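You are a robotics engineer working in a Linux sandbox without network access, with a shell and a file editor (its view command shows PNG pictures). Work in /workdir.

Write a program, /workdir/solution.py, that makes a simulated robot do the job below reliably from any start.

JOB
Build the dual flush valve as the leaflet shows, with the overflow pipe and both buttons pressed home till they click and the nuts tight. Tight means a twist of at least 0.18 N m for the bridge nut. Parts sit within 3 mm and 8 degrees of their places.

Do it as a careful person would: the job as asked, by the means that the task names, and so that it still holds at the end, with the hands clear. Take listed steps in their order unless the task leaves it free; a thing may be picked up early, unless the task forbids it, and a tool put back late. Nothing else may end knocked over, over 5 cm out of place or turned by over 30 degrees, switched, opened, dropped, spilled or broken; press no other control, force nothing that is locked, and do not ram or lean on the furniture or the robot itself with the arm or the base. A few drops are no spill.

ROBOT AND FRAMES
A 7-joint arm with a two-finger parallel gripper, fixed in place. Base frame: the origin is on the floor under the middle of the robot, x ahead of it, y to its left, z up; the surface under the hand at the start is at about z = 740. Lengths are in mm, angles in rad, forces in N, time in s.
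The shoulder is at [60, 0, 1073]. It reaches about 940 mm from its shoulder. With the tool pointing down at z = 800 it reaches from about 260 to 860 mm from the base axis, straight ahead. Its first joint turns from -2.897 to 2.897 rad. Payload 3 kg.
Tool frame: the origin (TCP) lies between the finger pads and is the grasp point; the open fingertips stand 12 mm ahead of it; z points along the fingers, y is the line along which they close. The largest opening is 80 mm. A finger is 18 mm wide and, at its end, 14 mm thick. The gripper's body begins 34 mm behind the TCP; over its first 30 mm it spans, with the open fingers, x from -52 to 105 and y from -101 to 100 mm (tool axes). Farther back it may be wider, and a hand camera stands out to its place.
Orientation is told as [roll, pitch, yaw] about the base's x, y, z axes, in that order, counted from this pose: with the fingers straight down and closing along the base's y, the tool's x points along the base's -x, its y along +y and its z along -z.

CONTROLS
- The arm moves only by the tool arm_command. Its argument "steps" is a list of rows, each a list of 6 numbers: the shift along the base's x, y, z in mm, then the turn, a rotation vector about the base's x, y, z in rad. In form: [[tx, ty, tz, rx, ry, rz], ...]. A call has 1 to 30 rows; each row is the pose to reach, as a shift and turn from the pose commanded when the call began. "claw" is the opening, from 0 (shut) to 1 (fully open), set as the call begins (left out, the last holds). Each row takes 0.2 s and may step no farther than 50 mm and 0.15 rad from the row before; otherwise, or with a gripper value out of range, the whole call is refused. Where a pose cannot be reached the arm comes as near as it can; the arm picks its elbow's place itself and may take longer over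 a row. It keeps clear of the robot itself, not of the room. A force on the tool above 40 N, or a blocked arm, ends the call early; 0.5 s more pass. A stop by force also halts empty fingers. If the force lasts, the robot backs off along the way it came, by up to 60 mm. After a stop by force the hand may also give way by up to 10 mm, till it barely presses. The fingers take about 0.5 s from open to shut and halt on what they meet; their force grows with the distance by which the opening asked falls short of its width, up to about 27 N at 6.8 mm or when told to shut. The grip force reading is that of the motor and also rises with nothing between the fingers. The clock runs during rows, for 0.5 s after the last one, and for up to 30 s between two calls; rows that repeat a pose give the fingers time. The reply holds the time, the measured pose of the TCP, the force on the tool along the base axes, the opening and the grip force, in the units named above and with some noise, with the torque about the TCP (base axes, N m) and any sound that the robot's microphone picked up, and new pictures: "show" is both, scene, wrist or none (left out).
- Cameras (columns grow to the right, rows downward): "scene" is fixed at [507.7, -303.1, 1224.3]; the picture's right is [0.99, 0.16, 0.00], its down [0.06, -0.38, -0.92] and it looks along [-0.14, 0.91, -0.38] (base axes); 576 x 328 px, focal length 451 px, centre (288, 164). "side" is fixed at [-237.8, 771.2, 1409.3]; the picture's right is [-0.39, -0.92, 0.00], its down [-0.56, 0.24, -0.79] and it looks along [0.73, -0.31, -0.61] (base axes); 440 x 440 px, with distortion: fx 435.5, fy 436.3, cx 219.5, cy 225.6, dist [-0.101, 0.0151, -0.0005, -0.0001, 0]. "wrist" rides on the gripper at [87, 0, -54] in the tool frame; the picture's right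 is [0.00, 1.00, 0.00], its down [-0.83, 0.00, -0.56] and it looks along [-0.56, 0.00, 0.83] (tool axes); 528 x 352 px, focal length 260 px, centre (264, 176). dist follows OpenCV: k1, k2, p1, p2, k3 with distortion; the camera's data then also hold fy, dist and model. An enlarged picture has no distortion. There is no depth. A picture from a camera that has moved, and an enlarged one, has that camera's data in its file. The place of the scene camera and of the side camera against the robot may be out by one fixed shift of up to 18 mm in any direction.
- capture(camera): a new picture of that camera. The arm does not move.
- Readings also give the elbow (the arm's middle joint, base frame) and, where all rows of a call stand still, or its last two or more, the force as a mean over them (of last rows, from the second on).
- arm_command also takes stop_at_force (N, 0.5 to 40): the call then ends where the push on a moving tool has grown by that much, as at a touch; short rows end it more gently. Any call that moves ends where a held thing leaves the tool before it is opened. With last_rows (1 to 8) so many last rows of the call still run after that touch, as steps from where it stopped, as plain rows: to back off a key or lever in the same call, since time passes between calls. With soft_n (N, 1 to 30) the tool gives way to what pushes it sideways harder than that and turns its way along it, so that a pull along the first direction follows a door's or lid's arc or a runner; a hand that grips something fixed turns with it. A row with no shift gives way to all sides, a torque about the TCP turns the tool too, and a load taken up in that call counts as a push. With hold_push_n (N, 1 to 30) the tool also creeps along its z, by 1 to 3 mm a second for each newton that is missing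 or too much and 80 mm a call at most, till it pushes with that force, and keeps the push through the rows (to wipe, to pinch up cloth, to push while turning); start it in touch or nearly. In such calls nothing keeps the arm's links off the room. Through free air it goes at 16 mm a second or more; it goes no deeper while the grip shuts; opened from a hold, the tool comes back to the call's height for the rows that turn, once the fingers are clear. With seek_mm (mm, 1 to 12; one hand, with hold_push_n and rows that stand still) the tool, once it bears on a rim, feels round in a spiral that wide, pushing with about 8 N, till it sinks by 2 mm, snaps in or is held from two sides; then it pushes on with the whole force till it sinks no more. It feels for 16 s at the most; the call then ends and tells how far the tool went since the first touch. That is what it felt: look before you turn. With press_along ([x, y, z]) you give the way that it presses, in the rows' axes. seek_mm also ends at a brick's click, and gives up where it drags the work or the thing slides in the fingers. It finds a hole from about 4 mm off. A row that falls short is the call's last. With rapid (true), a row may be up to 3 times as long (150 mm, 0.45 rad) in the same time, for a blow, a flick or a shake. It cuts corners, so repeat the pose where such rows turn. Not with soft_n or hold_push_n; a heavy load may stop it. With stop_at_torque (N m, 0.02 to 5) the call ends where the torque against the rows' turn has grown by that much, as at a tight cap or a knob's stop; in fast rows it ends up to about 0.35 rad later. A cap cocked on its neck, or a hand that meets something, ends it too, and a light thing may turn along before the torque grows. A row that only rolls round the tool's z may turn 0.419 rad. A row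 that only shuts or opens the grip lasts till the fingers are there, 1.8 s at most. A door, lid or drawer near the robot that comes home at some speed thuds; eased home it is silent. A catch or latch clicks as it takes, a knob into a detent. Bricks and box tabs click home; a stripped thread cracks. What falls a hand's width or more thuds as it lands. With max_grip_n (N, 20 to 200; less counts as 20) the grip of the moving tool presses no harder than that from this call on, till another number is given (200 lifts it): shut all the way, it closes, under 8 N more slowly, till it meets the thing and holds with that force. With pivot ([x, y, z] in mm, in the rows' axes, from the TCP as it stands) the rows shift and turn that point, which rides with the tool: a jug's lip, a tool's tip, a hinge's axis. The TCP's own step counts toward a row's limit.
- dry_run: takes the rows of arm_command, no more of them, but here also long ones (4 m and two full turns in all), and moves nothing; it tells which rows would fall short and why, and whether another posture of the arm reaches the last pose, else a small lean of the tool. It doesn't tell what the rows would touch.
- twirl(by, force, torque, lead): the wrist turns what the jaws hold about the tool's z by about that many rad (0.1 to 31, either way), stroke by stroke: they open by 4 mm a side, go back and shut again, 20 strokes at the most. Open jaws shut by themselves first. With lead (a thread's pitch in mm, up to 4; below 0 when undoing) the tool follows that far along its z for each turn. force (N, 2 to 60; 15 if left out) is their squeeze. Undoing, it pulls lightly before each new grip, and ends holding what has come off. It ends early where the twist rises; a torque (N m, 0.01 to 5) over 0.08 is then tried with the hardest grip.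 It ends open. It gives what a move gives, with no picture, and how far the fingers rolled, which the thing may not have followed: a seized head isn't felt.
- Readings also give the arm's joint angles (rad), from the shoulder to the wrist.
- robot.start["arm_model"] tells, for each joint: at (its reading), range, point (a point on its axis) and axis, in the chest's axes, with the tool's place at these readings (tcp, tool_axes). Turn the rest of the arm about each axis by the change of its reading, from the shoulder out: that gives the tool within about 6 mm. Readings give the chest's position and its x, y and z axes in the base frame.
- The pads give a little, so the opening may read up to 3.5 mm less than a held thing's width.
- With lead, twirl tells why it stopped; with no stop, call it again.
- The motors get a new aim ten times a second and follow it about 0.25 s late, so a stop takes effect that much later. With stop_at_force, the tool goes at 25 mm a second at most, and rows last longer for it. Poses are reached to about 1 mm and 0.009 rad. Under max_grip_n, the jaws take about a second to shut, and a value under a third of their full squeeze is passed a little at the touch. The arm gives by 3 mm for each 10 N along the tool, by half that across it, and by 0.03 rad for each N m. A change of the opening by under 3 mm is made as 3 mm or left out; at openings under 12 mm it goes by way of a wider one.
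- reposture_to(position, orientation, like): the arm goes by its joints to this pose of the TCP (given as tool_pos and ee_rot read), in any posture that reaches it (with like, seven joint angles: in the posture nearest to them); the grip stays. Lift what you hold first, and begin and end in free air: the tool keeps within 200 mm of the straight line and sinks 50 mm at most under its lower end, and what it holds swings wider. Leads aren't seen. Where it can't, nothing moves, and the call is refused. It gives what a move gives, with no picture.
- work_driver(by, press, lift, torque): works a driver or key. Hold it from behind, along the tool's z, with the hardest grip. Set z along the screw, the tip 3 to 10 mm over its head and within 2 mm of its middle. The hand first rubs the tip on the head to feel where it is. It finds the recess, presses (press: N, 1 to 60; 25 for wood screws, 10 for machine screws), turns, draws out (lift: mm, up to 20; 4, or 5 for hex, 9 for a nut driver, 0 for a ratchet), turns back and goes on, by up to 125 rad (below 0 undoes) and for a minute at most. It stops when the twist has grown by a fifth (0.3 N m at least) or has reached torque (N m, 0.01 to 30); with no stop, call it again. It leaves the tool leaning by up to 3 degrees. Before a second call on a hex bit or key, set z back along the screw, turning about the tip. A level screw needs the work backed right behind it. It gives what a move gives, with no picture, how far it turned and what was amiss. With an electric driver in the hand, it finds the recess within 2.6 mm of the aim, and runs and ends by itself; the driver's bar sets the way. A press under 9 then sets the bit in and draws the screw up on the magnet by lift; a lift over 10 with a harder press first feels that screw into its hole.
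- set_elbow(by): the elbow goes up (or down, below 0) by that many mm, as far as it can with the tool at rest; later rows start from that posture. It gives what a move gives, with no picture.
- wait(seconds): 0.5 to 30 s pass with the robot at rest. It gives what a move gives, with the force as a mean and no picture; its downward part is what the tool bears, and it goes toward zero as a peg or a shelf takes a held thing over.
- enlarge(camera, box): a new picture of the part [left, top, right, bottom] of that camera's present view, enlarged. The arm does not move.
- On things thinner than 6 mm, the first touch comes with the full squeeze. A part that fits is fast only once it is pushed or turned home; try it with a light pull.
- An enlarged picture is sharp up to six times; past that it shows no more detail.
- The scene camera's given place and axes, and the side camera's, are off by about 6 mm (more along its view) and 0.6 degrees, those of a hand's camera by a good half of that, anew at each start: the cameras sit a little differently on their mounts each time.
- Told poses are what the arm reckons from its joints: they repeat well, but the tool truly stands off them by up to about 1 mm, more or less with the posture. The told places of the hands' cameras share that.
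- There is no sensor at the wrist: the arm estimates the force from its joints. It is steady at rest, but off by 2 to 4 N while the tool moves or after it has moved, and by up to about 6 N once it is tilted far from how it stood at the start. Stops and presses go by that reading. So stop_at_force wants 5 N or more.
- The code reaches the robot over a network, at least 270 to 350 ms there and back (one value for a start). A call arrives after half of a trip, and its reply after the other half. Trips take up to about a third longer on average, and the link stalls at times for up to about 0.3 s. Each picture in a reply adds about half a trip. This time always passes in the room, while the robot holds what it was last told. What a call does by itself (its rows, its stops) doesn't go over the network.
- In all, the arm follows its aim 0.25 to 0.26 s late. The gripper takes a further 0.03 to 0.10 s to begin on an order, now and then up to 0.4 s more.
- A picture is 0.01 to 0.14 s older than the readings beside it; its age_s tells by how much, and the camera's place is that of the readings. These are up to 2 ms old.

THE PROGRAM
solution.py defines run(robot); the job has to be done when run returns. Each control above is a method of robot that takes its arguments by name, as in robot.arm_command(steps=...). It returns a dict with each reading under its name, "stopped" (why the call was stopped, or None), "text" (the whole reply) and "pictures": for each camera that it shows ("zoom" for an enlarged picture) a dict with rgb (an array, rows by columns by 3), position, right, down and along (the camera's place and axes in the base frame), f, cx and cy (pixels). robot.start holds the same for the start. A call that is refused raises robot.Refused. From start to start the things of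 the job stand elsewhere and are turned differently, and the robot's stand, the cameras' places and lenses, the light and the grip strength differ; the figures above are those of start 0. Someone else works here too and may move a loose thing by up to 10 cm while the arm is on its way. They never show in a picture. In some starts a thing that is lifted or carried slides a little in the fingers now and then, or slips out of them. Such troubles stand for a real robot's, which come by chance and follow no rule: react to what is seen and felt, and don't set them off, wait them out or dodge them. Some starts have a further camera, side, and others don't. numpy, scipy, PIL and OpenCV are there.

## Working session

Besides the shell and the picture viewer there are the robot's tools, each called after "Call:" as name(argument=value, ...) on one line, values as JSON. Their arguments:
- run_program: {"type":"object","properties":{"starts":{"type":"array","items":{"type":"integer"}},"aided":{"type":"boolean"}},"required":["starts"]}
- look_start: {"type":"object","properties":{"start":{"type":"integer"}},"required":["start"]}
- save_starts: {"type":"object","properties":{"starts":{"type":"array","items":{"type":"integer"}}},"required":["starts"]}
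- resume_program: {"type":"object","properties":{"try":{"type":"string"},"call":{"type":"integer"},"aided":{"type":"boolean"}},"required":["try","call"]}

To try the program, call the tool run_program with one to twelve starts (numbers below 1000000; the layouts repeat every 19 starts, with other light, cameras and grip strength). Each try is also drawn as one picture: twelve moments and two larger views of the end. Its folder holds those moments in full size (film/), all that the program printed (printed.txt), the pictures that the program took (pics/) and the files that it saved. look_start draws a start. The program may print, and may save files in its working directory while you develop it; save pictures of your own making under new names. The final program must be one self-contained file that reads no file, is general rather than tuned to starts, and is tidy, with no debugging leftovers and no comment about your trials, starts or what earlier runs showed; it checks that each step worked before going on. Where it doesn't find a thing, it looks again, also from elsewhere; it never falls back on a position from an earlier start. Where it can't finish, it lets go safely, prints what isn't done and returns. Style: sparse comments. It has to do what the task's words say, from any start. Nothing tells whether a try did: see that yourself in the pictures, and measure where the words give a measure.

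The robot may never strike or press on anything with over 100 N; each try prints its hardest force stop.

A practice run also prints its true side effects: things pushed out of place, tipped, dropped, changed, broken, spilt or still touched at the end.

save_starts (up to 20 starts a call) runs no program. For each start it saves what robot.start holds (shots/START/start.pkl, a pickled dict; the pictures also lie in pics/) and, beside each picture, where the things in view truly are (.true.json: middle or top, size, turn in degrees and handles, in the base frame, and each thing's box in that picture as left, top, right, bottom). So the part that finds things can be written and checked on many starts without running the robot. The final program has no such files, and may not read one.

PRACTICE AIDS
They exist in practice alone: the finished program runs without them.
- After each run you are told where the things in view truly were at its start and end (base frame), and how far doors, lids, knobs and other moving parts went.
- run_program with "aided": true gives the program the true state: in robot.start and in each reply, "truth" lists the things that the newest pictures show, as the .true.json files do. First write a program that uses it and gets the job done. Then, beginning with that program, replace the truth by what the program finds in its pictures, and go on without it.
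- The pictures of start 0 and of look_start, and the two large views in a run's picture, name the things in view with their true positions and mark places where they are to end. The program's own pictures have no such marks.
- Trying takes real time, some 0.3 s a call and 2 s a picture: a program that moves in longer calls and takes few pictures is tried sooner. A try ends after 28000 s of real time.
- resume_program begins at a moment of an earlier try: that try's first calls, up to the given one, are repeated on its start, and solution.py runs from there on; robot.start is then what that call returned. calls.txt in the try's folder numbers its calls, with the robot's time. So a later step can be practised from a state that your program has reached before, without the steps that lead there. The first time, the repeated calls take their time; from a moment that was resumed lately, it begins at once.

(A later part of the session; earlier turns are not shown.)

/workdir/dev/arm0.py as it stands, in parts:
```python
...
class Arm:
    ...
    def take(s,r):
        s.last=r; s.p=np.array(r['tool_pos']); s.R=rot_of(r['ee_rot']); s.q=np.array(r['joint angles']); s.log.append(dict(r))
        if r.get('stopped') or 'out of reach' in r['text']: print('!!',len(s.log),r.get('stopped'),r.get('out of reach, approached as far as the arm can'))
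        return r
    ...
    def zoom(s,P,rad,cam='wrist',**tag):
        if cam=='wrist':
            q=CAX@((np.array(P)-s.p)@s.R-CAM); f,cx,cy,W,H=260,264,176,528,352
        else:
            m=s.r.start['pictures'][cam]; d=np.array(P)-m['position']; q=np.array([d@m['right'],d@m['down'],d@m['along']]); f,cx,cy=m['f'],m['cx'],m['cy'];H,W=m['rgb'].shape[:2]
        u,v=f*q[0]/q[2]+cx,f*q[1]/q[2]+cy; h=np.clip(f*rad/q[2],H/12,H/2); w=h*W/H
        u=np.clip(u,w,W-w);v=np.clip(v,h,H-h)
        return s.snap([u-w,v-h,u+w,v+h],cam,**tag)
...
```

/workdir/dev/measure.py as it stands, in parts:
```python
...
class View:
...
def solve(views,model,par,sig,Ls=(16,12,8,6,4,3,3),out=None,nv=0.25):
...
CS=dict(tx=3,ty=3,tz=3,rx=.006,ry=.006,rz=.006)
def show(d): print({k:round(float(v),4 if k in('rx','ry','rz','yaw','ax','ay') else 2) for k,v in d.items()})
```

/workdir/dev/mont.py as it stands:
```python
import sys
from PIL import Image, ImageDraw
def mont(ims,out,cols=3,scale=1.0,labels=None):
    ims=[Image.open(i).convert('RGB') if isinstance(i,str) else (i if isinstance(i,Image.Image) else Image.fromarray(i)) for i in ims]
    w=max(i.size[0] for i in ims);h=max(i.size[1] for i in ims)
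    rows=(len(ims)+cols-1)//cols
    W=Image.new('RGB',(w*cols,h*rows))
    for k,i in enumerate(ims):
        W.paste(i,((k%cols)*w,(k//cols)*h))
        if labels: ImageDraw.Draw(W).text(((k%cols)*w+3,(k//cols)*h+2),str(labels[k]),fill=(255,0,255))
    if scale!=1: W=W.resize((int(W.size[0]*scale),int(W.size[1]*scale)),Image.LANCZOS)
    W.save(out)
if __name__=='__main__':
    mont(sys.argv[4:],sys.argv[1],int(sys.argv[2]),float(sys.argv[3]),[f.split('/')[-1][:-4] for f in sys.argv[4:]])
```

```bash
cd /workdir/dev; cat > data.py <<'E'
import pickle,glob,numpy as np
def load(s): return pickle.load(open(glob.glob(f'/workdir/runs/00[89]_start{s}/log.pkl')[0],'rb'))
def pics(L,tag): return [r for r in L if r.get('tag')==tag]
E
python3 - <<'E'
from data import *
from mont import mont
from scipy.spatial.transform import Rotation as Rot
for s in range(19):
    L=load(s); S=L[0]['S']; RS=Rot.from_rotvec([0,0,L[0]['yaw']]).as_matrix(); seen={}
    for r in L:
        for t in r.get('truth',[]) or []:
            if 'size' in t and ('leaflet' in t['name'] or 'basket' in t['name'] or 'board' in t['name'] and s==0): seen[t['name']]=(((np.array(t['centre'])-S)@RS).round(),t['size'],t['yaw']-np.degrees(L[0]['yaw']).round(),t.get('tilt'))
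            elif 'size' not in t or not any(k in t['name'] for k in('flush','ring','float','rod','pipe','nut','tube','bridge')): seen.setdefault('other',set()).add(t['name'])
    print(s,seen if s<2 else (seen.get('flush valve leaflet'),seen.get('other')))
L=load(1)
mont([r['pictures']['zoom']['rgb'] for r in pics(L,'first')+pics(L,'fwdfull')+pics(L,'revfull')+pics(L,'rev')[4:7]],'/workdir/v1.png',3,1)
E
```

```text
0 {'flush valve board': (array([  0., -54.,   9.]), [640.0, 280.0, 37.0], np.float64(0.0), 0), 'other': {'small red t-shirt', 'apricot towel'}, 'flush valve leaflet': (array([ 39., 259., 124.]), [420.0, 193.0, 265.0], np.float64(-5.0), 0), 'towel basket': (array([455., -70.,   8.]), [200.0, 200.0, 35.0], np.float64(0.0), 0), 'dry washing basket': (array([-465.,  -30.,   16.]), [230.0, 300.0, 50.0], np.float64(0.0), 0)}
1 {'other': {'small red t-shirt', 'apricot towel'}, 'flush valve leaflet': (array([ 40., 274., 124.]), [420.0, 193.0, 265.0], np.float64(11.0), 0), 'dry washing basket': (array([-465.,  -30.,   16.]), [230.0, 300.0, 50.0], np.float64(0.0), 0), 'towel basket': (array([455., -70.,   8.]), [200.0, 200.0, 35.0], np.float64(0.0), 0)}
2 ((array([-28., 254., 124.]), [420.0, 193.0, 265.0], np.float64(-6.0), 0), {'small red t-shirt', 'apricot towel'})
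3 ((array([-69., 266., 124.]), [420.0, 193.0, 265.0], np.float64(6.0), 0), {'small red t-shirt', 'apricot towel'})
4 ((array([-62., 226., 124.]), [420.0, 193.0, 265.0], np.float64(2.0), 0), {'small red t-shirt', 'apricot towel'})
5 ((array([-49., 260., 124.]), [420.0, 193.0, 265.0], np.float64(-13.0), 0), {'small red t-shirt', 'apricot towel'})
6 ((array([-10., 241., 124.]), [420.0, 193.0, 265.0], np.float64(-9.0), 0), {'small red t-shirt', 'apricot towel'})
7 ((array([ 12., 218., 124.]), [420.0, 193.0, 265.0], np.float64(1.0), 0), {'small red t-shirt', 'apricot towel'})
8 ((array([ 72., 240., 124.]), [420.0, 193.0, 265.0], np.float64(3.0), 0), {'small red t-shirt', 'apricot towel'})
9 ((array([ 74., 252., 124.]), [420.0, 193.0, 265.0], np.float64(10.0), 0), {'small red t-shirt', 'apricot towel'})
10 ((array([ 74., 216., 124.]), [420.0, 193.0, 265.0], np.float64(3.0), 0), {'small red t-shirt', 'apricot towel'})
11 ((array([-41., 252., 124.]), [420.0, 193.0, 265.0], np.float64(2.0), 0), {'small red t-shirt', 'apricot towel'})
12 ((array([-15., 267., 124.]), [420.0, 193.0, 265.0], np.float64(12.0), 0), {'small red t-shirt', 'apricot towel'})
13 ((array([-51., 248., 124.]), [420.0, 193.0, 265.0], np.float64(-7.0), 0), {'small red t-shirt', 'apricot towel'})
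14 ((array([ 13., 269., 124.]), [420.0, 193.0, 265.0], np.float64(2.0), 0), {'small red t-shirt', 'apricot towel'})
15 ((array([-37., 274., 124.]), [420.0, 193.0, 265.0], np.float64(6.0), 0), {'small red t-shirt', 'apricot towel'})
16 ((array([ 50., 235., 124.]), [420.0, 193.0, 265.0], np.float64(2.0), 0), {'small red t-shirt', 'apricot towel'})
17 ((array([ 13., 267., 124.]), [420.0, 193.0, 265.0], np.float64(-8.0), 0), {'small red t-shirt', 'apricot towel'})
18 ((array([ 61., 272., 124.]), [420.0, 193.0, 265.0], np.float64(4.0), 0), {'small red t-shirt', 'apricot towel'})
```

View /workdir/v1.png

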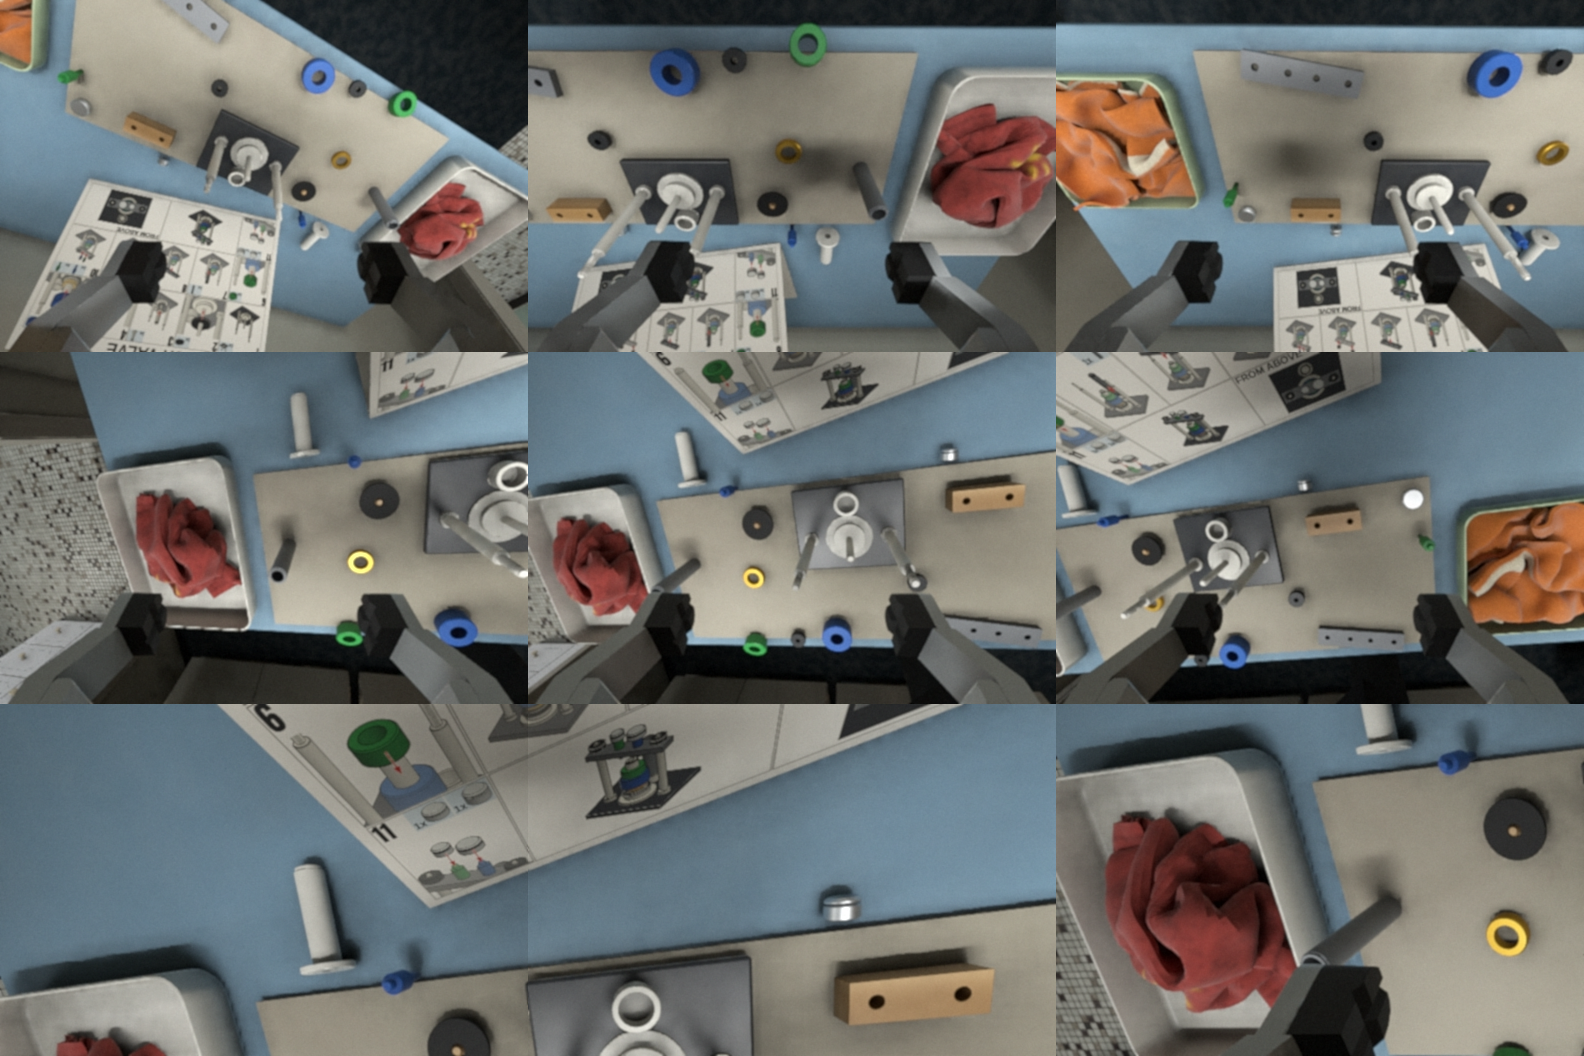

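```bash
cd /workdir/dev
cat > m1.py <<'E'
from measure import *
from data import *
for s in (int(sys.argv[1]),):
    L=load(s); S=L[0]['S']
    V=[View(r['pictures']['zoom']) for r in pics(L,'cal')]
    par=dict(tx=0,ty=0,tz=0,rx=0,ry=0,rz=0,x=S[0],y=S[1],z=749,yaw=L[0]['yaw'],zb=14,r1=34,z1=19.5,r2=23,z2=29.5,rs=5,zs=100,rs2=3,cs=3,px=56,rc=11,zc=22,rp=7,zp=134,rt=4,zt=165,rt2=3,sy=52,ro=16.5,ri=12.3,zo=34)
    def model(d):
        g=type('o',(),d); zb=g.zb
        pil=[(0,zb),(g.rc,zb),(g.rc,g.zc),(g.rp,g.zc),(g.rp,g.zp),(g.rt,g.zp),(g.rt,g.zt-1),(g.rt2,g.zt),(0,g.zt)]
        return [(0,0,[(0,zb),(g.r1,zb),(g.r1,g.z1),(g.r2,g.z1),(g.r2,g.z2),(g.rs,g.z2),(g.rs,g.zs-g.cs),(g.rs2,g.zs),(0,g.zs)]),
          (g.px,0,pil),(-g.px,0,pil),(0,g.sy,[(g.ri,zb),(g.ro,zb),(g.ro,g.zo),(g.ri,g.zo)])]
    sig=dict({k:.01 for k in par},**CS,yaw=.02,z=1,x=3,y=3)
    d,ims=solve(V,model,par,sig,Ls=(16,12,8,5))
    sig=dict(CS,yaw=.02,z=2,zt=.01,x=5,y=5)
    d,ims=solve(V,model,d,sig,Ls=(4,3,3,2))
    show(d)
E
export OMP_NUM_THREADS=1; (python3 m1.py 0; python3 m1.py 16) & (python3 m1.py 7; python3 m1.py 13); wait
```

```text
n 4635 mad 0.41 viewshift 0.22
n 4311 mad 0.28 viewshift 0.22
{'tx': 2.73, 'ty': -0.56, 'tz': 1.03, 'rx': 0.0047, 'ry': 0.0021, 'rz': -0.0027, 'x': 479.22, 'y': 578.21, 'z': 748.94, 'yaw': -0.7831, 'zb': 14.74, 'r1': 33.92, 'z1': 19.35, 'r2': 22.67, 'z2': 29.36, 'rs': 4.98, 'zs': 100.03, 'rs2': 3.12, 'cs': 2.98, 'px': 56.01, 'rc': 11.15, 'zc': 21.42, 'rp': 7.03, 'zp': 134.28, 'rt': 3.83, 'zt': 165.0, 'rt2': 3.02, 'sy': 51.97, 'ro': 16.55, 'ri': 12.26, 'zo': 33.52}
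n 3560 mad 0.84 viewshift 1.03
n 3866 mad 0.28 viewshift 0.21
{'tx': 4.49, 'ty': 4.95, 'tz': 2.18, 'rx': -0.0042, 'ry': 0.0015, 'rz': 0.0004, 'x': 697.4, 'y': 20.45, 'z': 751.76, 'yaw': -1.564, 'zb': 12.64, 'r1': 33.45, 'z1': 17.29, 'r2': 22.36, 'z2': 27.22, 'rs': 4.86, 'zs': 96.43, 'rs2': 3.14, 'cs': 2.96, 'px': 55.35, 'rc': 10.87, 'zc': 19.4, 'rp': 6.81, 'zp': 130.77, 'rt': 3.56, 'zt': 165.0, 'rt2': 1.19, 'sy': 51.4, 'ro': 16.24, 'ri': 12.21, 'zo': 31.33}
n 4667 mad 0.41 viewshift 0.39
n 4384 mad 0.3 viewshift 0.39
{'tx': -1.91, 'ty': -0.16, 'tz': 0.67, 'rx': 0.001, 'ry': 0.0022, 'rz': -0.0051, 'x': 443.56, 'y': 400.74, 'z': 748.15, 'yaw': -0.7831, 'zb': 15.04, 'r1': 33.9, 'z1': 19.57, 'r2': 22.63, 'z2': 29.84, 'rs': 4.95, 'zs': 100.27, 'rs2': 3.13, 'cs': 2.95, 'px': 55.86, 'rc': 11.11, 'zc': 21.62, 'rp': 6.97, 'zp': 134.36, 'rt': 3.91, 'zt': 165.0, 'rt2': 3.03, 'sy': 51.86, 'ro': 16.5, 'ri': 12.26, 'zo': 33.71}
n 4761 mad 0.35 viewshift 0.22
n 4500 mad 0.24 viewshift 0.25
{'tx': -4.37, 'ty': 1.02, 'tz': -0.77, 'rx': 0.002, 'ry': 0.0041, 'rz': 0.0038, 'x': 409.82, 'y': 578.1, 'z': 749.06, 'yaw': -0.7869, 'zb': 14.78, 'r1': 33.83, 'z1': 19.43, 'r2': 22.62, 'z2': 29.49, 'rs': 4.93, 'zs': 100.01, 'rs2': 3.06, 'cs': 2.98, 'px': 56.0, 'rc': 11.0, 'zc': 21.55, 'rp': 6.98, 'zp': 134.28, 'rt': 3.9, 'zt': 165.0, 'rt2': 2.97, 'sy': 52.06, 'ro': 16.44, 'ri': 12.37, 'zo': 33.7}
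```

```bash
cd /workdir/dev; cat > p0_head.py <<'E'
"""Builds the dual flush valve. Lengths are in mm, angles in rad, forces in N."""
from dataclasses import dataclass
from itertools import product

import cv2
import numpy as np
from scipy.spatial.transform import Rotation

X, Y, Z = np.eye(3)
DEG = np.pi / 180


def vec(*v):
    return np.array(v, float)


def norm(v):
    return float(np.linalg.norm(v))


def unit(v):
    return v / max(norm(v), 1e-9)


def turn(w):
    return cv2.Rodrigues(np.asarray(w, float))[0]


def turn_of(R):
    return Rotation.from_matrix(R).as_rotvec()


def angle(a, b):
    return float(np.arctan2(norm(np.cross(a, b)), a @ b))


def swing(a, b):
    """The shortest turn that takes direction a to direction b."""
    n = np.cross(a, b)
    if norm(n) < 1e-8:
        n = np.cross(a, X if abs(a[0]) < 0.9 else Y)
    return unit(n) * angle(a, b)


def level(v):
    return v * vec(1, 1, 0)


def heading(a):
    return vec(np.cos(a), np.sin(a), 0)


def grid(half, step, e1=X, e2=Y):
    t = np.arange(-int(half / step), int(half / step) + 1) * step
    return (t[:, None, None] * e1 + t[None, :, None] * e2).reshape(-1, 3)


@dataclass
class Pose:
    p: np.ndarray
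    R: np.ndarray

    def out(self, P):
        return np.asarray(P, float) @ self.R.T + self.p

    def into(self, P):
        return (np.asarray(P, float) - self.p) @ self.R

    def __mul__(self, other):
        return Pose(self.out(other.p), self.R @ other.R)

    def inverse(self):
        return Pose(-self.p @ self.R, self.R.T)

    def moved(self, d):
        return Pose(self.p + d, self.R)

    def turned(self, w, about):
        T = turn(w)
        return Pose(about + T @ (self.p - about), T @ self.R)

    @property
    def axis(self):
        return self.R[:, 2]


def at(x, y, z, yaw=0.0):
    return Pose(vec(x, y, z), turn(Z * yaw))


E
cat > p1_shapes.py <<'E'
# ---------------------------------------------------------------- shapes

class Lathe:
    """A solid of revolution; a third number in a profile point weighs its rim as an edge."""

    CELL = 0.2

    def __init__(self, profile, x=0.0, y=0.0):
        self.origin = vec(x, y, 0)
        self.rz = np.array([p[:2] for p in profile], float)
        self.radius = self.rz[:, 0].max()
        self.lo = self.origin + vec(-self.radius, -self.radius, self.rz[:, 1].min())
        self.hi = self.origin + vec(self.radius, self.radius, self.rz[:, 1].max())
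        cells = np.round((self.rz - [0, self.lo[2] - 1]) / self.CELL).astype(np.int32)
        solid = np.zeros(cells.max(0)[::-1] + 6, np.uint8)
        self.solid = cv2.erode(cv2.fillPoly(solid, [cells], 1), np.ones((3, 3))) > 0
        self.rims = [(p[0], p[1], p[2] if len(p) > 2 else 1) for p in profile if p[0] > 0]
        walls = [(a, b) for a, b in zip(self.rz, self.rz[1:]) if b[1] > a[1]]
        self.walls = walls
        self.drums = np.array([(max(a[0], b[0]), a[1], b[1]) for a, b in walls])

    def inside(self, P):
        P = P - self.origin
        i = np.clip((P[..., 2] - self.lo[2] + 1) / self.CELL + 0.5, 0, self.solid.shape[0] - 1)
        j = np.minimum(np.hypot(P[..., 0], P[..., 1]) / self.CELL + 0.5, self.solid.shape[1] - 1)
        return self.solid[i.astype(int), j.astype(int)]

    def distance(self, P):
        P = P - self.origin
        r, z0, z1 = self.drums.T
        dr = np.hypot(P[:, 0], P[:, 1])[:, None] - r
        dz = np.maximum(z0 - P[:, 2:], P[:, 2:] - z1)
        return (np.hypot(dr.clip(0), dz.clip(0)) + np.maximum(dr, dz).clip(None, 0)).min(1)

    def ring(self, r, z, gap):
        n = max(12, int(2 * np.pi * r / gap))
        a = np.arange(n) * 2 * np.pi / n
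        return np.c_[r * np.cos(a), r * np.sin(a), np.full(n, z)] + self.origin

    def skin(self, gap):
        rings = [self.ring(*(a + t * (b - a)), gap) for a, b in self.walls
                 for t in np.linspace(0, 1, 2 + int((b[1] - a[1]) / gap))]
        return np.vstack(rings)

    def edges(self, eye, gap):
        rows = []
        for r, z, weight in self.rims:
            if weight:
                P = self.ring(r, z, gap)
                rows.append(np.c_[P, np.cross(Z, P - self.origin) / r, np.full(len(P), weight)])
        e = eye - self.origin
        for (r0, z0), (r1, z1) in self.walls:
            k = (r0 + (r1 - r0) / (z1 - z0) * (e[2] - z0)) / max(np.hypot(e[0], e[1]), 1e-6)
            if abs(k) < 1 and z1 - z0 > 2.5:
                for side in (1, -1):
                    out = heading(np.arctan2(e[1], e[0]) + side * np.arccos(k))
                    ends = self.origin + r0 * out + z0 * Z, self.origin + r1 * out + z1 * Z
                    rows.append(line_samples(*ends, gap))
        return np.vstack(rows)


class Box:
    def __init__(self, xs, ys, zs):
        self.lo, self.hi = np.sort(np.array([xs, ys, zs], float), 1).T
        self.corners = np.array(list(product(*zip(self.lo, self.hi))))

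    def inside(self, P):
        return ((P > self.lo + 0.2) & (P < self.hi - 0.2)).all(-1)

    def distance(self, P):
        d = np.maximum(self.lo - P, P - self.hi)
        return np.linalg.norm(d.clip(0), axis=1) + d.max(1).clip(None, 0)

    def skin(self, gap):
        axes = [np.linspace(a, b, 2 + int((b - a) / gap)) for a, b in zip(self.lo, self.hi)]
        P = np.stack(np.meshgrid(*axes), -1).reshape(-1, 3)
        return P[~self.inside(P)]

    def edges(self, eye, gap):
        c = self.corners
        return np.vstack([line_samples(c[i], c[i | k], gap)
                          for i in range(8) for k in (1, 2, 4) if not i & k])


class Hole(Lathe):
    """The rim of a hole in a level face."""

    def __init__(self, r, x, y, z):
        super().__init__([(r, z, 2)], x, y)

    def distance(self, P):
        return np.full(len(P), np.inf)

    def skin(self, gap):
        return np.zeros((0, 3))


def line_samples(a, b, gap):
    n = max(1, round(norm(b - a) / gap))
    t = (np.arange(n)[:, None] + 0.5) / n
    return np.c_[a + t * (b - a), np.tile(unit(b - a), (n, 1)), np.ones(n)]


RAY_STEPS = np.r_[np.arange(0.5, 6, 0.5), np.arange(6, 30, 1.5), np.arange(30, 200, 4)]


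class Shape:
    def __init__(self, *pieces, gap=2.5):
        self.pieces, self.gap = pieces, gap
        self.lo = np.min([p.lo for p in pieces], 0)
        self.hi = np.max([p.hi for p in pieces], 0)
        self.middle = (self.lo + self.hi) / 2
        self.reach = norm(self.hi - self.lo) / 2
        self.round = len(pieces) == 1 and isinstance(pieces[0], Lathe)
        self.points = np.vstack([p.skin(max(gap, self.reach / 12)) for p in pieces])
        self.known_edges = {}

    def distance(self, P):
        return np.min([p.distance(P) for p in self.pieces], 0)

    def hides(self, P, eye):
        """Which of the points this shape hides from the eye, all in its own frame."""
        d = eye - P
        d /= np.linalg.norm(d, axis=1)[:, None]
        start = (((self.middle - P) * d).sum(1) - self.reach).clip(0)
        steps = RAY_STEPS[RAY_STEPS < 2 * self.reach]
        Q = P[:, None] + (start[:, None] + steps)[..., None] * d[:, None]
        return np.any([p.inside(Q).any(1) for p in self.pieces], 0)

    def seen_edges(self, eye):
        E = np.vstack([p.edges(eye, self.gap) for p in self.pieces])
        return E[~self.hides(E[:, :3], eye)]

    def edges(self, eye):
        """Points, tangents and weights of the edges that show from the eye."""
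        if not self.round:
            E = self.seen_edges(eye)
            return E[:, :3], E[:, 3:6], E[:, 6]
        d = eye - self.middle
        key = round(np.arctan2(d[2], np.hypot(d[0], d[1])) / 0.04), round(np.log(norm(d)) / 0.2)
        if key not in self.known_edges:
            way = vec(np.cos(key[0] * 0.04), 0, np.sin(key[0] * 0.04))
            self.known_edges[key] = self.seen_edges(self.middle + np.exp(key[1] * 0.2) * way)
        E, T = self.known_edges[key], turn(Z * np.arctan2(d[1], d[0])).T
        return E[:, :3] @ T, E[:, 3:6] @ T, E[:, 6]


@dataclass
class Body:
    shape: Shape
    pose: Pose

    @property
    def centre(self):
        return self.pose.out(self.shape.middle)

    @property
    def points(self):
        return self.pose.out(self.shape.points)

    def distance(self, P):
        return self.shape.distance(self.pose.into(P))

    def hides(self, P, eye):
        return self.shape.hides(self.pose.into(P), self.pose.into(eye))

    def edges(self, eye):
        P, T, weight = self.shape.edges(self.pose.into(eye))
        return self.pose.out(P), T @ self.pose.R.T, weight


def centred(shape, centre, R):
    return Body(shape, Pose(centre - R @ shape.middle, R))


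# The jig's frame: origin on the board under the stem, x along the bridge, y to the pipe's socket.
POST_X, POST_SHOULDER, POST_TOP = 56.0, 134.3, 165.0
STEM_TOP, SEAT_TOP, BASE_TOP = 100.0, 29.5, 14.6
SOCKET_Y, SOCKET_TOP = 52.0, 33.6
TABLE_TOP = -9.0
POST = [(0, BASE_TOP), (11, BASE_TOP), (11, 21.5), (7, 21.5, 0.5), (7, POST_SHOULDER),
        (3.9, POST_SHOULDER, 0.3), (3.9, 164, 0), (3, POST_TOP), (0, POST_TOP)]
STAND = Shape(
    Lathe([(0, BASE_TOP), (33.9, BASE_TOP), (33.9, 19.5), (22.65, 19.5, 0.3), (22.65, SEAT_TOP),
           (4.95, SEAT_TOP, 0.5), (4.95, 97, 0), (3.1, STEM_TOP), (0, STEM_TOP)]),
    Lathe(POST, POST_X), Lathe(POST, -POST_X),
    Lathe([(12.3, BASE_TOP, 0), (16.5, BASE_TOP), (16.5, SOCKET_TOP), (12.3, SOCKET_TOP)], 0, SOCKET_Y))
E
cat > p2_vision.py <<'E'
# ---------------------------------------------------------------- vision

BINS = 8
CAMERA_PLAY = vec(4, 4, 4, 0.006, 0.006, 0.006)


class View:
    """A picture of the hand camera; mount is the estimated error of the camera's told place."""

    def __init__(self, picture, mount, blind=()):
        self.rgb = picture["rgb"]
        self.size = np.array(self.rgb.shape[1::-1])
        self.f = picture["f"]
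        self.c = vec(picture["cx"], picture["cy"]) - 0.5
        u, _, vt = np.linalg.svd(np.array([picture[k] for k in ("right", "down", "along")]))
        self.told = vec(*picture["position"]), u @ vt
        self.set_mount(mount)
        self.free = np.ones(self.rgb.shape[:2], np.uint8)
        for corners in blind:
            cv2.fillConvexPoly(self.free, cv2.convexHull(self.pixel(corners).astype(np.int32)), 0)
        self.cache = {}

    def set_mount(self, mount):
        self.eye = self.told[0] + mount[:3] @ self.told[1]
        self.axes = turn(mount[3:]).T @ self.told[1]

    def pixel(self, P):
        q = (P - self.eye) @ self.axes.T
        return self.f * q[..., :2] / np.maximum(q[..., 2:], 1) + self.c

    def on_plane(self, uv, z):
        ray = np.append((uv - self.c) / self.f, 1) @ self.axes
        return self.eye + ray * (z - self.eye[2]) / min(ray[2], -1e-3)

    def scale(self, P):
        return self.f / max((P - self.eye) @ self.axes[2], 1)

    def shows(self, P, margin=2):
        uv = self.pixel(P)
        ok = ((uv > margin) & (uv < self.size - 1 - margin)).all(-1)
        j, i = np.clip(uv, 0, self.size - 1).astype(int).T
        return ok & (self.free[i, j] > 0)

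    def outline(self, body):
        P, T, weight = body.edges(self.eye)
        uv = self.pixel(P)
        t = self.pixel(P + 0.1 * T) - uv
        t /= np.linalg.norm(t, axis=1)[:, None] + 1e-9
        return P, uv, np.c_[-t[:, 1], t[:, 0]], weight

    def slopes(self, shrink=1.0):
        if ("slopes", shrink) not in self.cache:
            image = self.rgb.astype(np.float32)
            if shrink > 1:
                image = cv2.resize(image, None, fx=1 / shrink, fy=1 / shrink, interpolation=cv2.INTER_AREA)
            image = cv2.GaussianBlur(image, (0, 0), 0.9 if shrink < 1.5 else 0.7)
            self.cache["slopes", shrink] = cv2.Sobel(image, -1, 1, 0) / 8, cv2.Sobel(image, -1, 0, 1) / 8
        return self.cache["slopes", shrink]

    def responses(self, shrink):
        """For each direction, how near each pixel is to an edge that faces that way."""
        if ("responses", shrink) not in self.cache:
            gx, gy = self.slopes(shrink)
            xx, yy, xy = (gx * gx).sum(2), (gy * gy).sum(2), (gx * gy).sum(2)
            way = 0.5 * np.arctan2(2 * xy, xx - yy)
            size = np.sqrt(np.hypot(xx - yy, 2 * xy))
            v, u = np.indices(size.shape, np.float32)
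            du, dv = np.cos(way), np.sin(way)
            sides = [cv2.remap(size, u + k * du, v + k * dv, cv2.INTER_LINEAR,
                               borderMode=cv2.BORDER_REPLICATE) for k in (-1, 1, -3, 3)]
            crest = (size >= sides[0]) & (size >= sides[1])
            sharp = (size - 0.8 * np.minimum(sides[2], sides[3]) - 2 * np.median(size)).clip(0)
            strength = crest * sharp / (sharp + 3)
            maps = []
            for k in range(BINS):
                m = (strength * np.cos(way - k * np.pi / BINS) ** 8).astype(np.float32)
                near = cv2.dilate(m, np.ones((3, 3)))
                maps.append(np.maximum.reduce([m, 0.8 * near, 0.35 * cv2.dilate(near, np.ones((3, 3)))]))
            self.cache["responses", shrink] = np.array(maps)
        return self.cache["responses", shrink]

    def match(self, uv, normals, span):
        """Offsets along the normals to the likeliest edges, and their strengths."""
        s = np.arange(-span - 1, span + 2)
        xy = (uv[:, None] + s[:, None] * normals[:, None]).astype(np.float32)
        gx, gy = (cv2.remap(g, xy[..., 0], xy[..., 1], cv2.INTER_LINEAR) for g in self.slopes())
        nx, ny = normals[:, None, :1], normals[:, None, 1:]
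        across = np.linalg.norm(gx * nx + gy * ny, axis=2)
        along = np.linalg.norm(gy * nx - gx * ny, axis=2)
        m = across[:, 1:-1]
        peak = (m >= across[:, :-2]) & (m >= across[:, 2:]) & (m > 2.5 * along[:, 1:-1]) & (m > 2.5)
        merit = peak * m / (m + 10) * np.exp(-0.5 * (s[1:-1] / (0.6 * span)) ** 2)
        i, k = np.arange(len(uv)), merit.argmax(1)
        a, b, c = across[i, k], across[i, k + 1], across[i, k + 2]
        offset = s[k + 1] + np.clip(0.5 * (a - c) / np.minimum(a - 2 * b + c, -1e-3), -0.5, 0.5)
        return offset, (merit[i, k] > 0) * b / (b + 8)


def gather(maps, layer, uv, shifts):
    """The maps' values at each point under each shift; 0 outside."""
    h, w = maps.shape[1:]
    uv, shifts = np.rint(uv).astype(np.int32), np.rint(shifts).astype(np.int32)
    u, v = uv[:, 0] + shifts[:, :1], uv[:, 1] + shifts[:, 1:]
    inside = (u >= 0) & (u < w) & (v >= 0) & (v < h)
    return maps.take(layer * (h * w) + v * w + u, mode="clip") * inside


def unhidden(view, P, screens):
    ok = view.shows(P)
    for screen in screens:
        if ok.any():
            ok[ok] = ~screen.hides(P[ok], view.eye)
    return ok


def edge_scores(view, body, shifts, tolerance, screens=None):
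    """How well the body's edges lie on the picture's, for each shift of the body."""
    centre = body.centre
    shrink = 2 ** max(0.0, round(2 * np.log2(tolerance * view.scale(centre))) / 2)
    P, uv, normals, weight = view.outline(body)
    if screens is not None:
        weight = weight * unhidden(view, P, screens)
    layer = np.rint(np.arctan2(normals[:, 1], normals[:, 0]) * BINS / np.pi).astype(np.int32) % BINS
    moves = view.pixel(centre + shifts) - view.pixel(centre)
    values = gather(view.responses(shrink), layer, (uv + 0.5) / shrink - 0.5, moves / shrink)
    return values @ (weight / (weight.sum() + 2)).astype(np.float32)


def refine(views, body, play, spans=(1.5, 1.0, 0.7, 0.5), screens=(), mount=None, guesses=None):
    """Draws the body onto the pictures' edges. play: rows of the shifts and turns that it may make
    (one sigma each). With mount, that is fitted too. guesses: where each view shows the body."""
    n = len(play)
    sigma = np.r_[np.ones(n), CAMERA_PLAY if mount is not None else []]
    x = np.r_[np.zeros(n), mount if mount is not None else []]
    start = body

    def apply():
        move = x[:n] @ play
        if mount is not None:
            for view in views:
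                view.set_mount(x[n:])
        return Body(start.shape, start.pose.turned(move[3:], start.centre).moved(move[:3]))

    for span in spans:
        terms = []
        for k, view in enumerate(views):
            P, uv, normals, weight = view.outline(body)
            ok = unhidden(view, P, screens)
            if ok.sum() < 5:
                continue
            P, uv, normals, weight = P[ok], uv[ok], normals[ok], weight[ok]
            pixels = max(2, round(span * view.scale(body.centre)))
            if guesses is not None:
                offset = normals @ (view.pixel(guesses[k]) if guesses[k].size == 3 else guesses[k]
                                    - view.pixel(body.centre))
            else:
                offset, strength = view.match(uv, normals, pixels)
                weight = weight * strength
            terms.append((view, body.pose.into(P), uv + offset[:, None] * normals, normals, weight, pixels / 4))
        for _ in range(4):
            H, g = np.diag(sigma ** -2), -x / sigma ** 2
            for view, local, target, normals, weight, soft in terms:
                P = body.pose.out(local)
                q = (P - view.eye) @ view.axes.T
                error = ((target - view.pixel(P)) * normals).sum(1)
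                a = np.c_[normals, -(normals * q[:, :2]).sum(1) / q[:, 2]] * view.f / q[:, 2:]
                pull = a @ view.axes
                J = np.c_[pull, np.cross(P - body.centre, pull)] @ play.T
                if mount is not None:
                    J = np.c_[J, -a, -np.cross(q, a)]
                w = weight / (1 + (error / soft) ** 2) / (4 * soft ** 2)
                H, g = H + J.T @ (J * w[:, None]), g + J.T @ (w * error)
            x = x + np.linalg.solve(H, g)
            body = apply()
    if mount is not None:
        mount[:] = x[n:]
    return body


def play(shift=(0, 0, 0), tilt=0.0, yaw=0.0):
    rows = np.diag(np.r_[shift, tilt, tilt, yaw])
    return rows[rows.any(1)]


def agreement(view, body, screens=(), within=0.4):
    """The share of the body's shown edges that the picture bears out, and the share that it shows."""
    P, uv, normals, weight = view.outline(body)
    ok = unhidden(view, P, screens)
    if ok.sum() < 5:
        return 0.0, 0.0
    limit = max(1.0, within * view.scale(body.centre))
    offset, strength = view.match(uv[ok], normals[ok], int(limit + 1.5))
    good = np.minimum(2.5 * strength, 1) * (abs(offset) < limit)
    return float(good @ weight[ok] / weight[ok].sum()), float(weight[ok].sum() / weight.sum())
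E
python3 - <<'E'
s=open('p2_vision.py').read()
s=s.replace("""                offset = normals @ (view.pixel(guesses[k]) if guesses[k].size == 3 else guesses[k]
                                    - view.pixel(body.centre))
""","""                offset = normals @ (guesses[k] - view.pixel(body.centre))
""")
s+='''

def find_stand(view, height):
    """The stand's rough pose, by its dark base and white seat in a picture laid flat."""
    cell, half = 2.5, 44
    middle = view.on_plane(view.size * vec(0.5, 0.35), height + BASE_TOP)
    t = np.arange(-200, 200) * cell
    P = middle + t[None, :, None] * X + t[:, None, None] * Y
    uv = view.pixel(P).astype(np.float32)
    grey = cv2.remap(cv2.cvtColor(view.rgb, cv2.COLOR_RGB2GRAY), uv[..., 0], uv[..., 1], cv2.INTER_LINEAR)
    Q = grid(half * cell, cell, Y, X).reshape(2 * half + 1, 2 * half + 1, 3)
    best = 0.0, None
    for yaw in np.arange(0, 360, 4) * DEG:
        x, y, _ = np.moveaxis(Q @ turn(Z * yaw), -1, 0)
        pattern = np.where((abs(x) < 80) & (abs(y - 12) < 65), 60, 160)
        white = ((np.hypot(x, y) < 34) | (np.hypot(abs(x) - POST_X, y) < 11)
                 | (abs(np.hypot(x, y - SOCKET_Y) - 14) < 3))
        likeness = cv2.matchTemplate(grey, np.where(white, 200, pattern).astype(np.uint8), cv2.TM_CCOEFF_NORMED)
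        _, score, _, (j, i) = cv2.minMaxLoc(likeness)
        if score > best[0]:
            best = score, Pose(P[i + half, j + half] - Z * BASE_TOP, turn(Z * yaw))
    return best


def calibrate(views, jig, mount):
    """Fits the stand and the camera's mount together; returns the stand's pose and the agreement."""
    stand = Body(STAND, jig)
    free = play((10, 10, 6), yaw=0.1)
    for half, step in ((20, 2.0), (6, 1.0)):
        guesses = []
        for view in views:
            shifts = grid(half, step, *view.axes[:2])
            best = shifts[edge_scores(view, stand, shifts, step).argmax()]
            guesses.append(view.pixel(stand.centre + best))
        stand = refine(views, stand, free, (8,), mount=mount, guesses=guesses)
        stand = refine(views, stand, free, (3, 2, 1.2), mount=mount)
    stand = refine(views, stand, free, (1, 0.7, 0.7), mount=mount)
    return stand.pose, min(agreement(view, stand)[0] for view in views)
'''
open('p2_vision.py','w').write(s)
E
cat > build.sh <<'E'
cd /workdir/dev; cat p[0-9]_*.py > lib.py
E
cat > t1.py <<'E'
from lib import *
from data import *
import time
out={}
for s in range(19):
    L=load(s); S=L[0]['S']; t=time.time(); mount=np.zeros(6)
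    sc,jig=find_stand(View(pics(L,'first')[0]['pictures']['zoom'],mount),749)
    e0=(jig.p-S).round(1),round((turn_of(jig.R)[2]-L[0]['yaw'])/DEG,1); t1=time.time()
    V=[View(r['pictures']['zoom'],mount) for r in pics(L,'cal')]
    jig,ag=calibrate(V,jig,mount); out[s]=(jig.p,jig.R,mount)
    print(s,round(sc,2),*e0,'|',(jig.p-S).round(1),round((turn_of(jig.R)[2]-L[0]['yaw'])/DEG,2),round(ag,2),mount[:3].round(1),(mount[3:]*1e3).round(1),round(t1-t,1),round(time.time()-t1,1))
pickle.dump(out,open('cal.pkl','wb'))
E
sh build.sh; python3 t1.py
```

```text
0 0.59 [7.5 2.3 0. ] 181.0 | [-0.2 -0.3 -0.2] 180.08 0.59 [ 3.  -0.7  1.2] [ 4.1  1.1 -1.4] 0.2 1.0
1 0.7 [-3.1 -5.8  0. ] 1.0 | [-0.4  0.  -0.3] -0.15 0.72 [ 1.1  3.5 -3.3] [-3.1 -1.1 -1.1] 0.2 1.0
2 0.48 [4.2 9.9 0. ] 181.0 | [1.1 0.7 0.4] 179.9 0.63 [ 1.  -1.  -0.9] [ 0.5 -5.3  7.3] 0.2 1.0Traceback (most recent call last):
  File "/workdir/dev/t1.py", line 10, in <module>
    jig,ag=calibrate(V,jig,mount); out[s]=(jig.p,jig.R,mount)
           ~~~~~~~~~^^^^^^^^^^^^^
  File "/workdir/dev/lib.py", line 503, in calibrate
    best = shifts[edge_scores(view, stand, shifts, step).argmax()]
                  ~~~~~~~~~~~^^^^^^^^^^^^^^^^^^^^^^^^^^^
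  File "/workdir/dev/lib.py", line 402, in edge_scores
    values = gather(view.responses(shrink), layer, (uv + 0.5) / shrink - 0.5, moves / shrink)
                    ~~~~~~~~~~~~~~^^^^^^^^
  File "/workdir/dev/lib.py", line 340, in responses
    gx, gy = self.slopes(shrink)
             ~~~~~~~~~~~^^^^^^^^
  File "/workdir/dev/lib.py", line 332, in slopes
    image = cv2.resize(image, None, fx=1 / shrink, fy=1 / shrink, interpolation=cv2.INTER_AREA)
cv2.error: OpenCV(4.12.0) /io/opencv/modules/imgproc/src/resize.cpp:4214: error: (-215:Assertion failed) !dsize.empty() in function 'resize'
```

```bash
cd /workdir/dev; cat > t0.py <<'E'
from lib import *
from data import *
from mont import mont
ims=[]
for s in range(19):
    L=load(s); S=L[0]['S']; mount=np.zeros(6); v=View(pics(L,'first')[0]['pictures']['zoom'],mount)
    sc,jig=find_stand(v,749); im=v.rgb.copy()
    for u in v.pixel(Body(STAND,jig).edges(v.eye)[0]): cv2.circle(im,tuple(u.astype(int)),0,(255,0,0))
    print(s,round(sc,2),(jig.p-S).round(1),round((turn_of(jig.R)[2]-L[0]['yaw'])/DEG,1),end='; '); ims.append(im)
mont(ims[:12],'/workdir/v1.png',4,.8)
E
python3 t0.py
```

```text
0 0.59 [7.5 2.3 0. ] 181.0; 1 0.7 [-3.1 -5.8  0. ] 1.0; 2 0.48 [4.2 9.9 0. ] 181.0; 3 0.39 [ 323.6 -568.8    0. ] -95.0; 4 0.56 [0.6 5.5 0. ] 181.0; 5 0.54 [4.  9.6 0. ] 181.0; 6 0.61 [-6.6  2.3  0. ] 1.0; 7 0.63 [-2.3 -4.3  0. ] 182.0; 8 0.59 [ 0.  -7.1  0. ] 1.0; 9 0.37 [-602.8  154.2    0. ] -91.0; 10 0.48 [ 400.4 -524.6    0. ] 181.0; 11 0.64 [6.  3.5 0. ] 181.0; 12 0.59 [-0.3 -8.7  0. ] 1.0; 13 0.41 [-89.7  61.8   0. ] -83.0; 14 0.4 [ 350.8 -547.2    0. ] -91.0; 15 0.58 [5.3 1.8 0. ] 181.0; 16 0.67 [-2.3 -0.   0. ] 1.0; 17 0.44 [ 451.9 -558.6    0. ] 177.0; 18 0.39 [-739.4  -61.5    0. ] -91.0; 
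```

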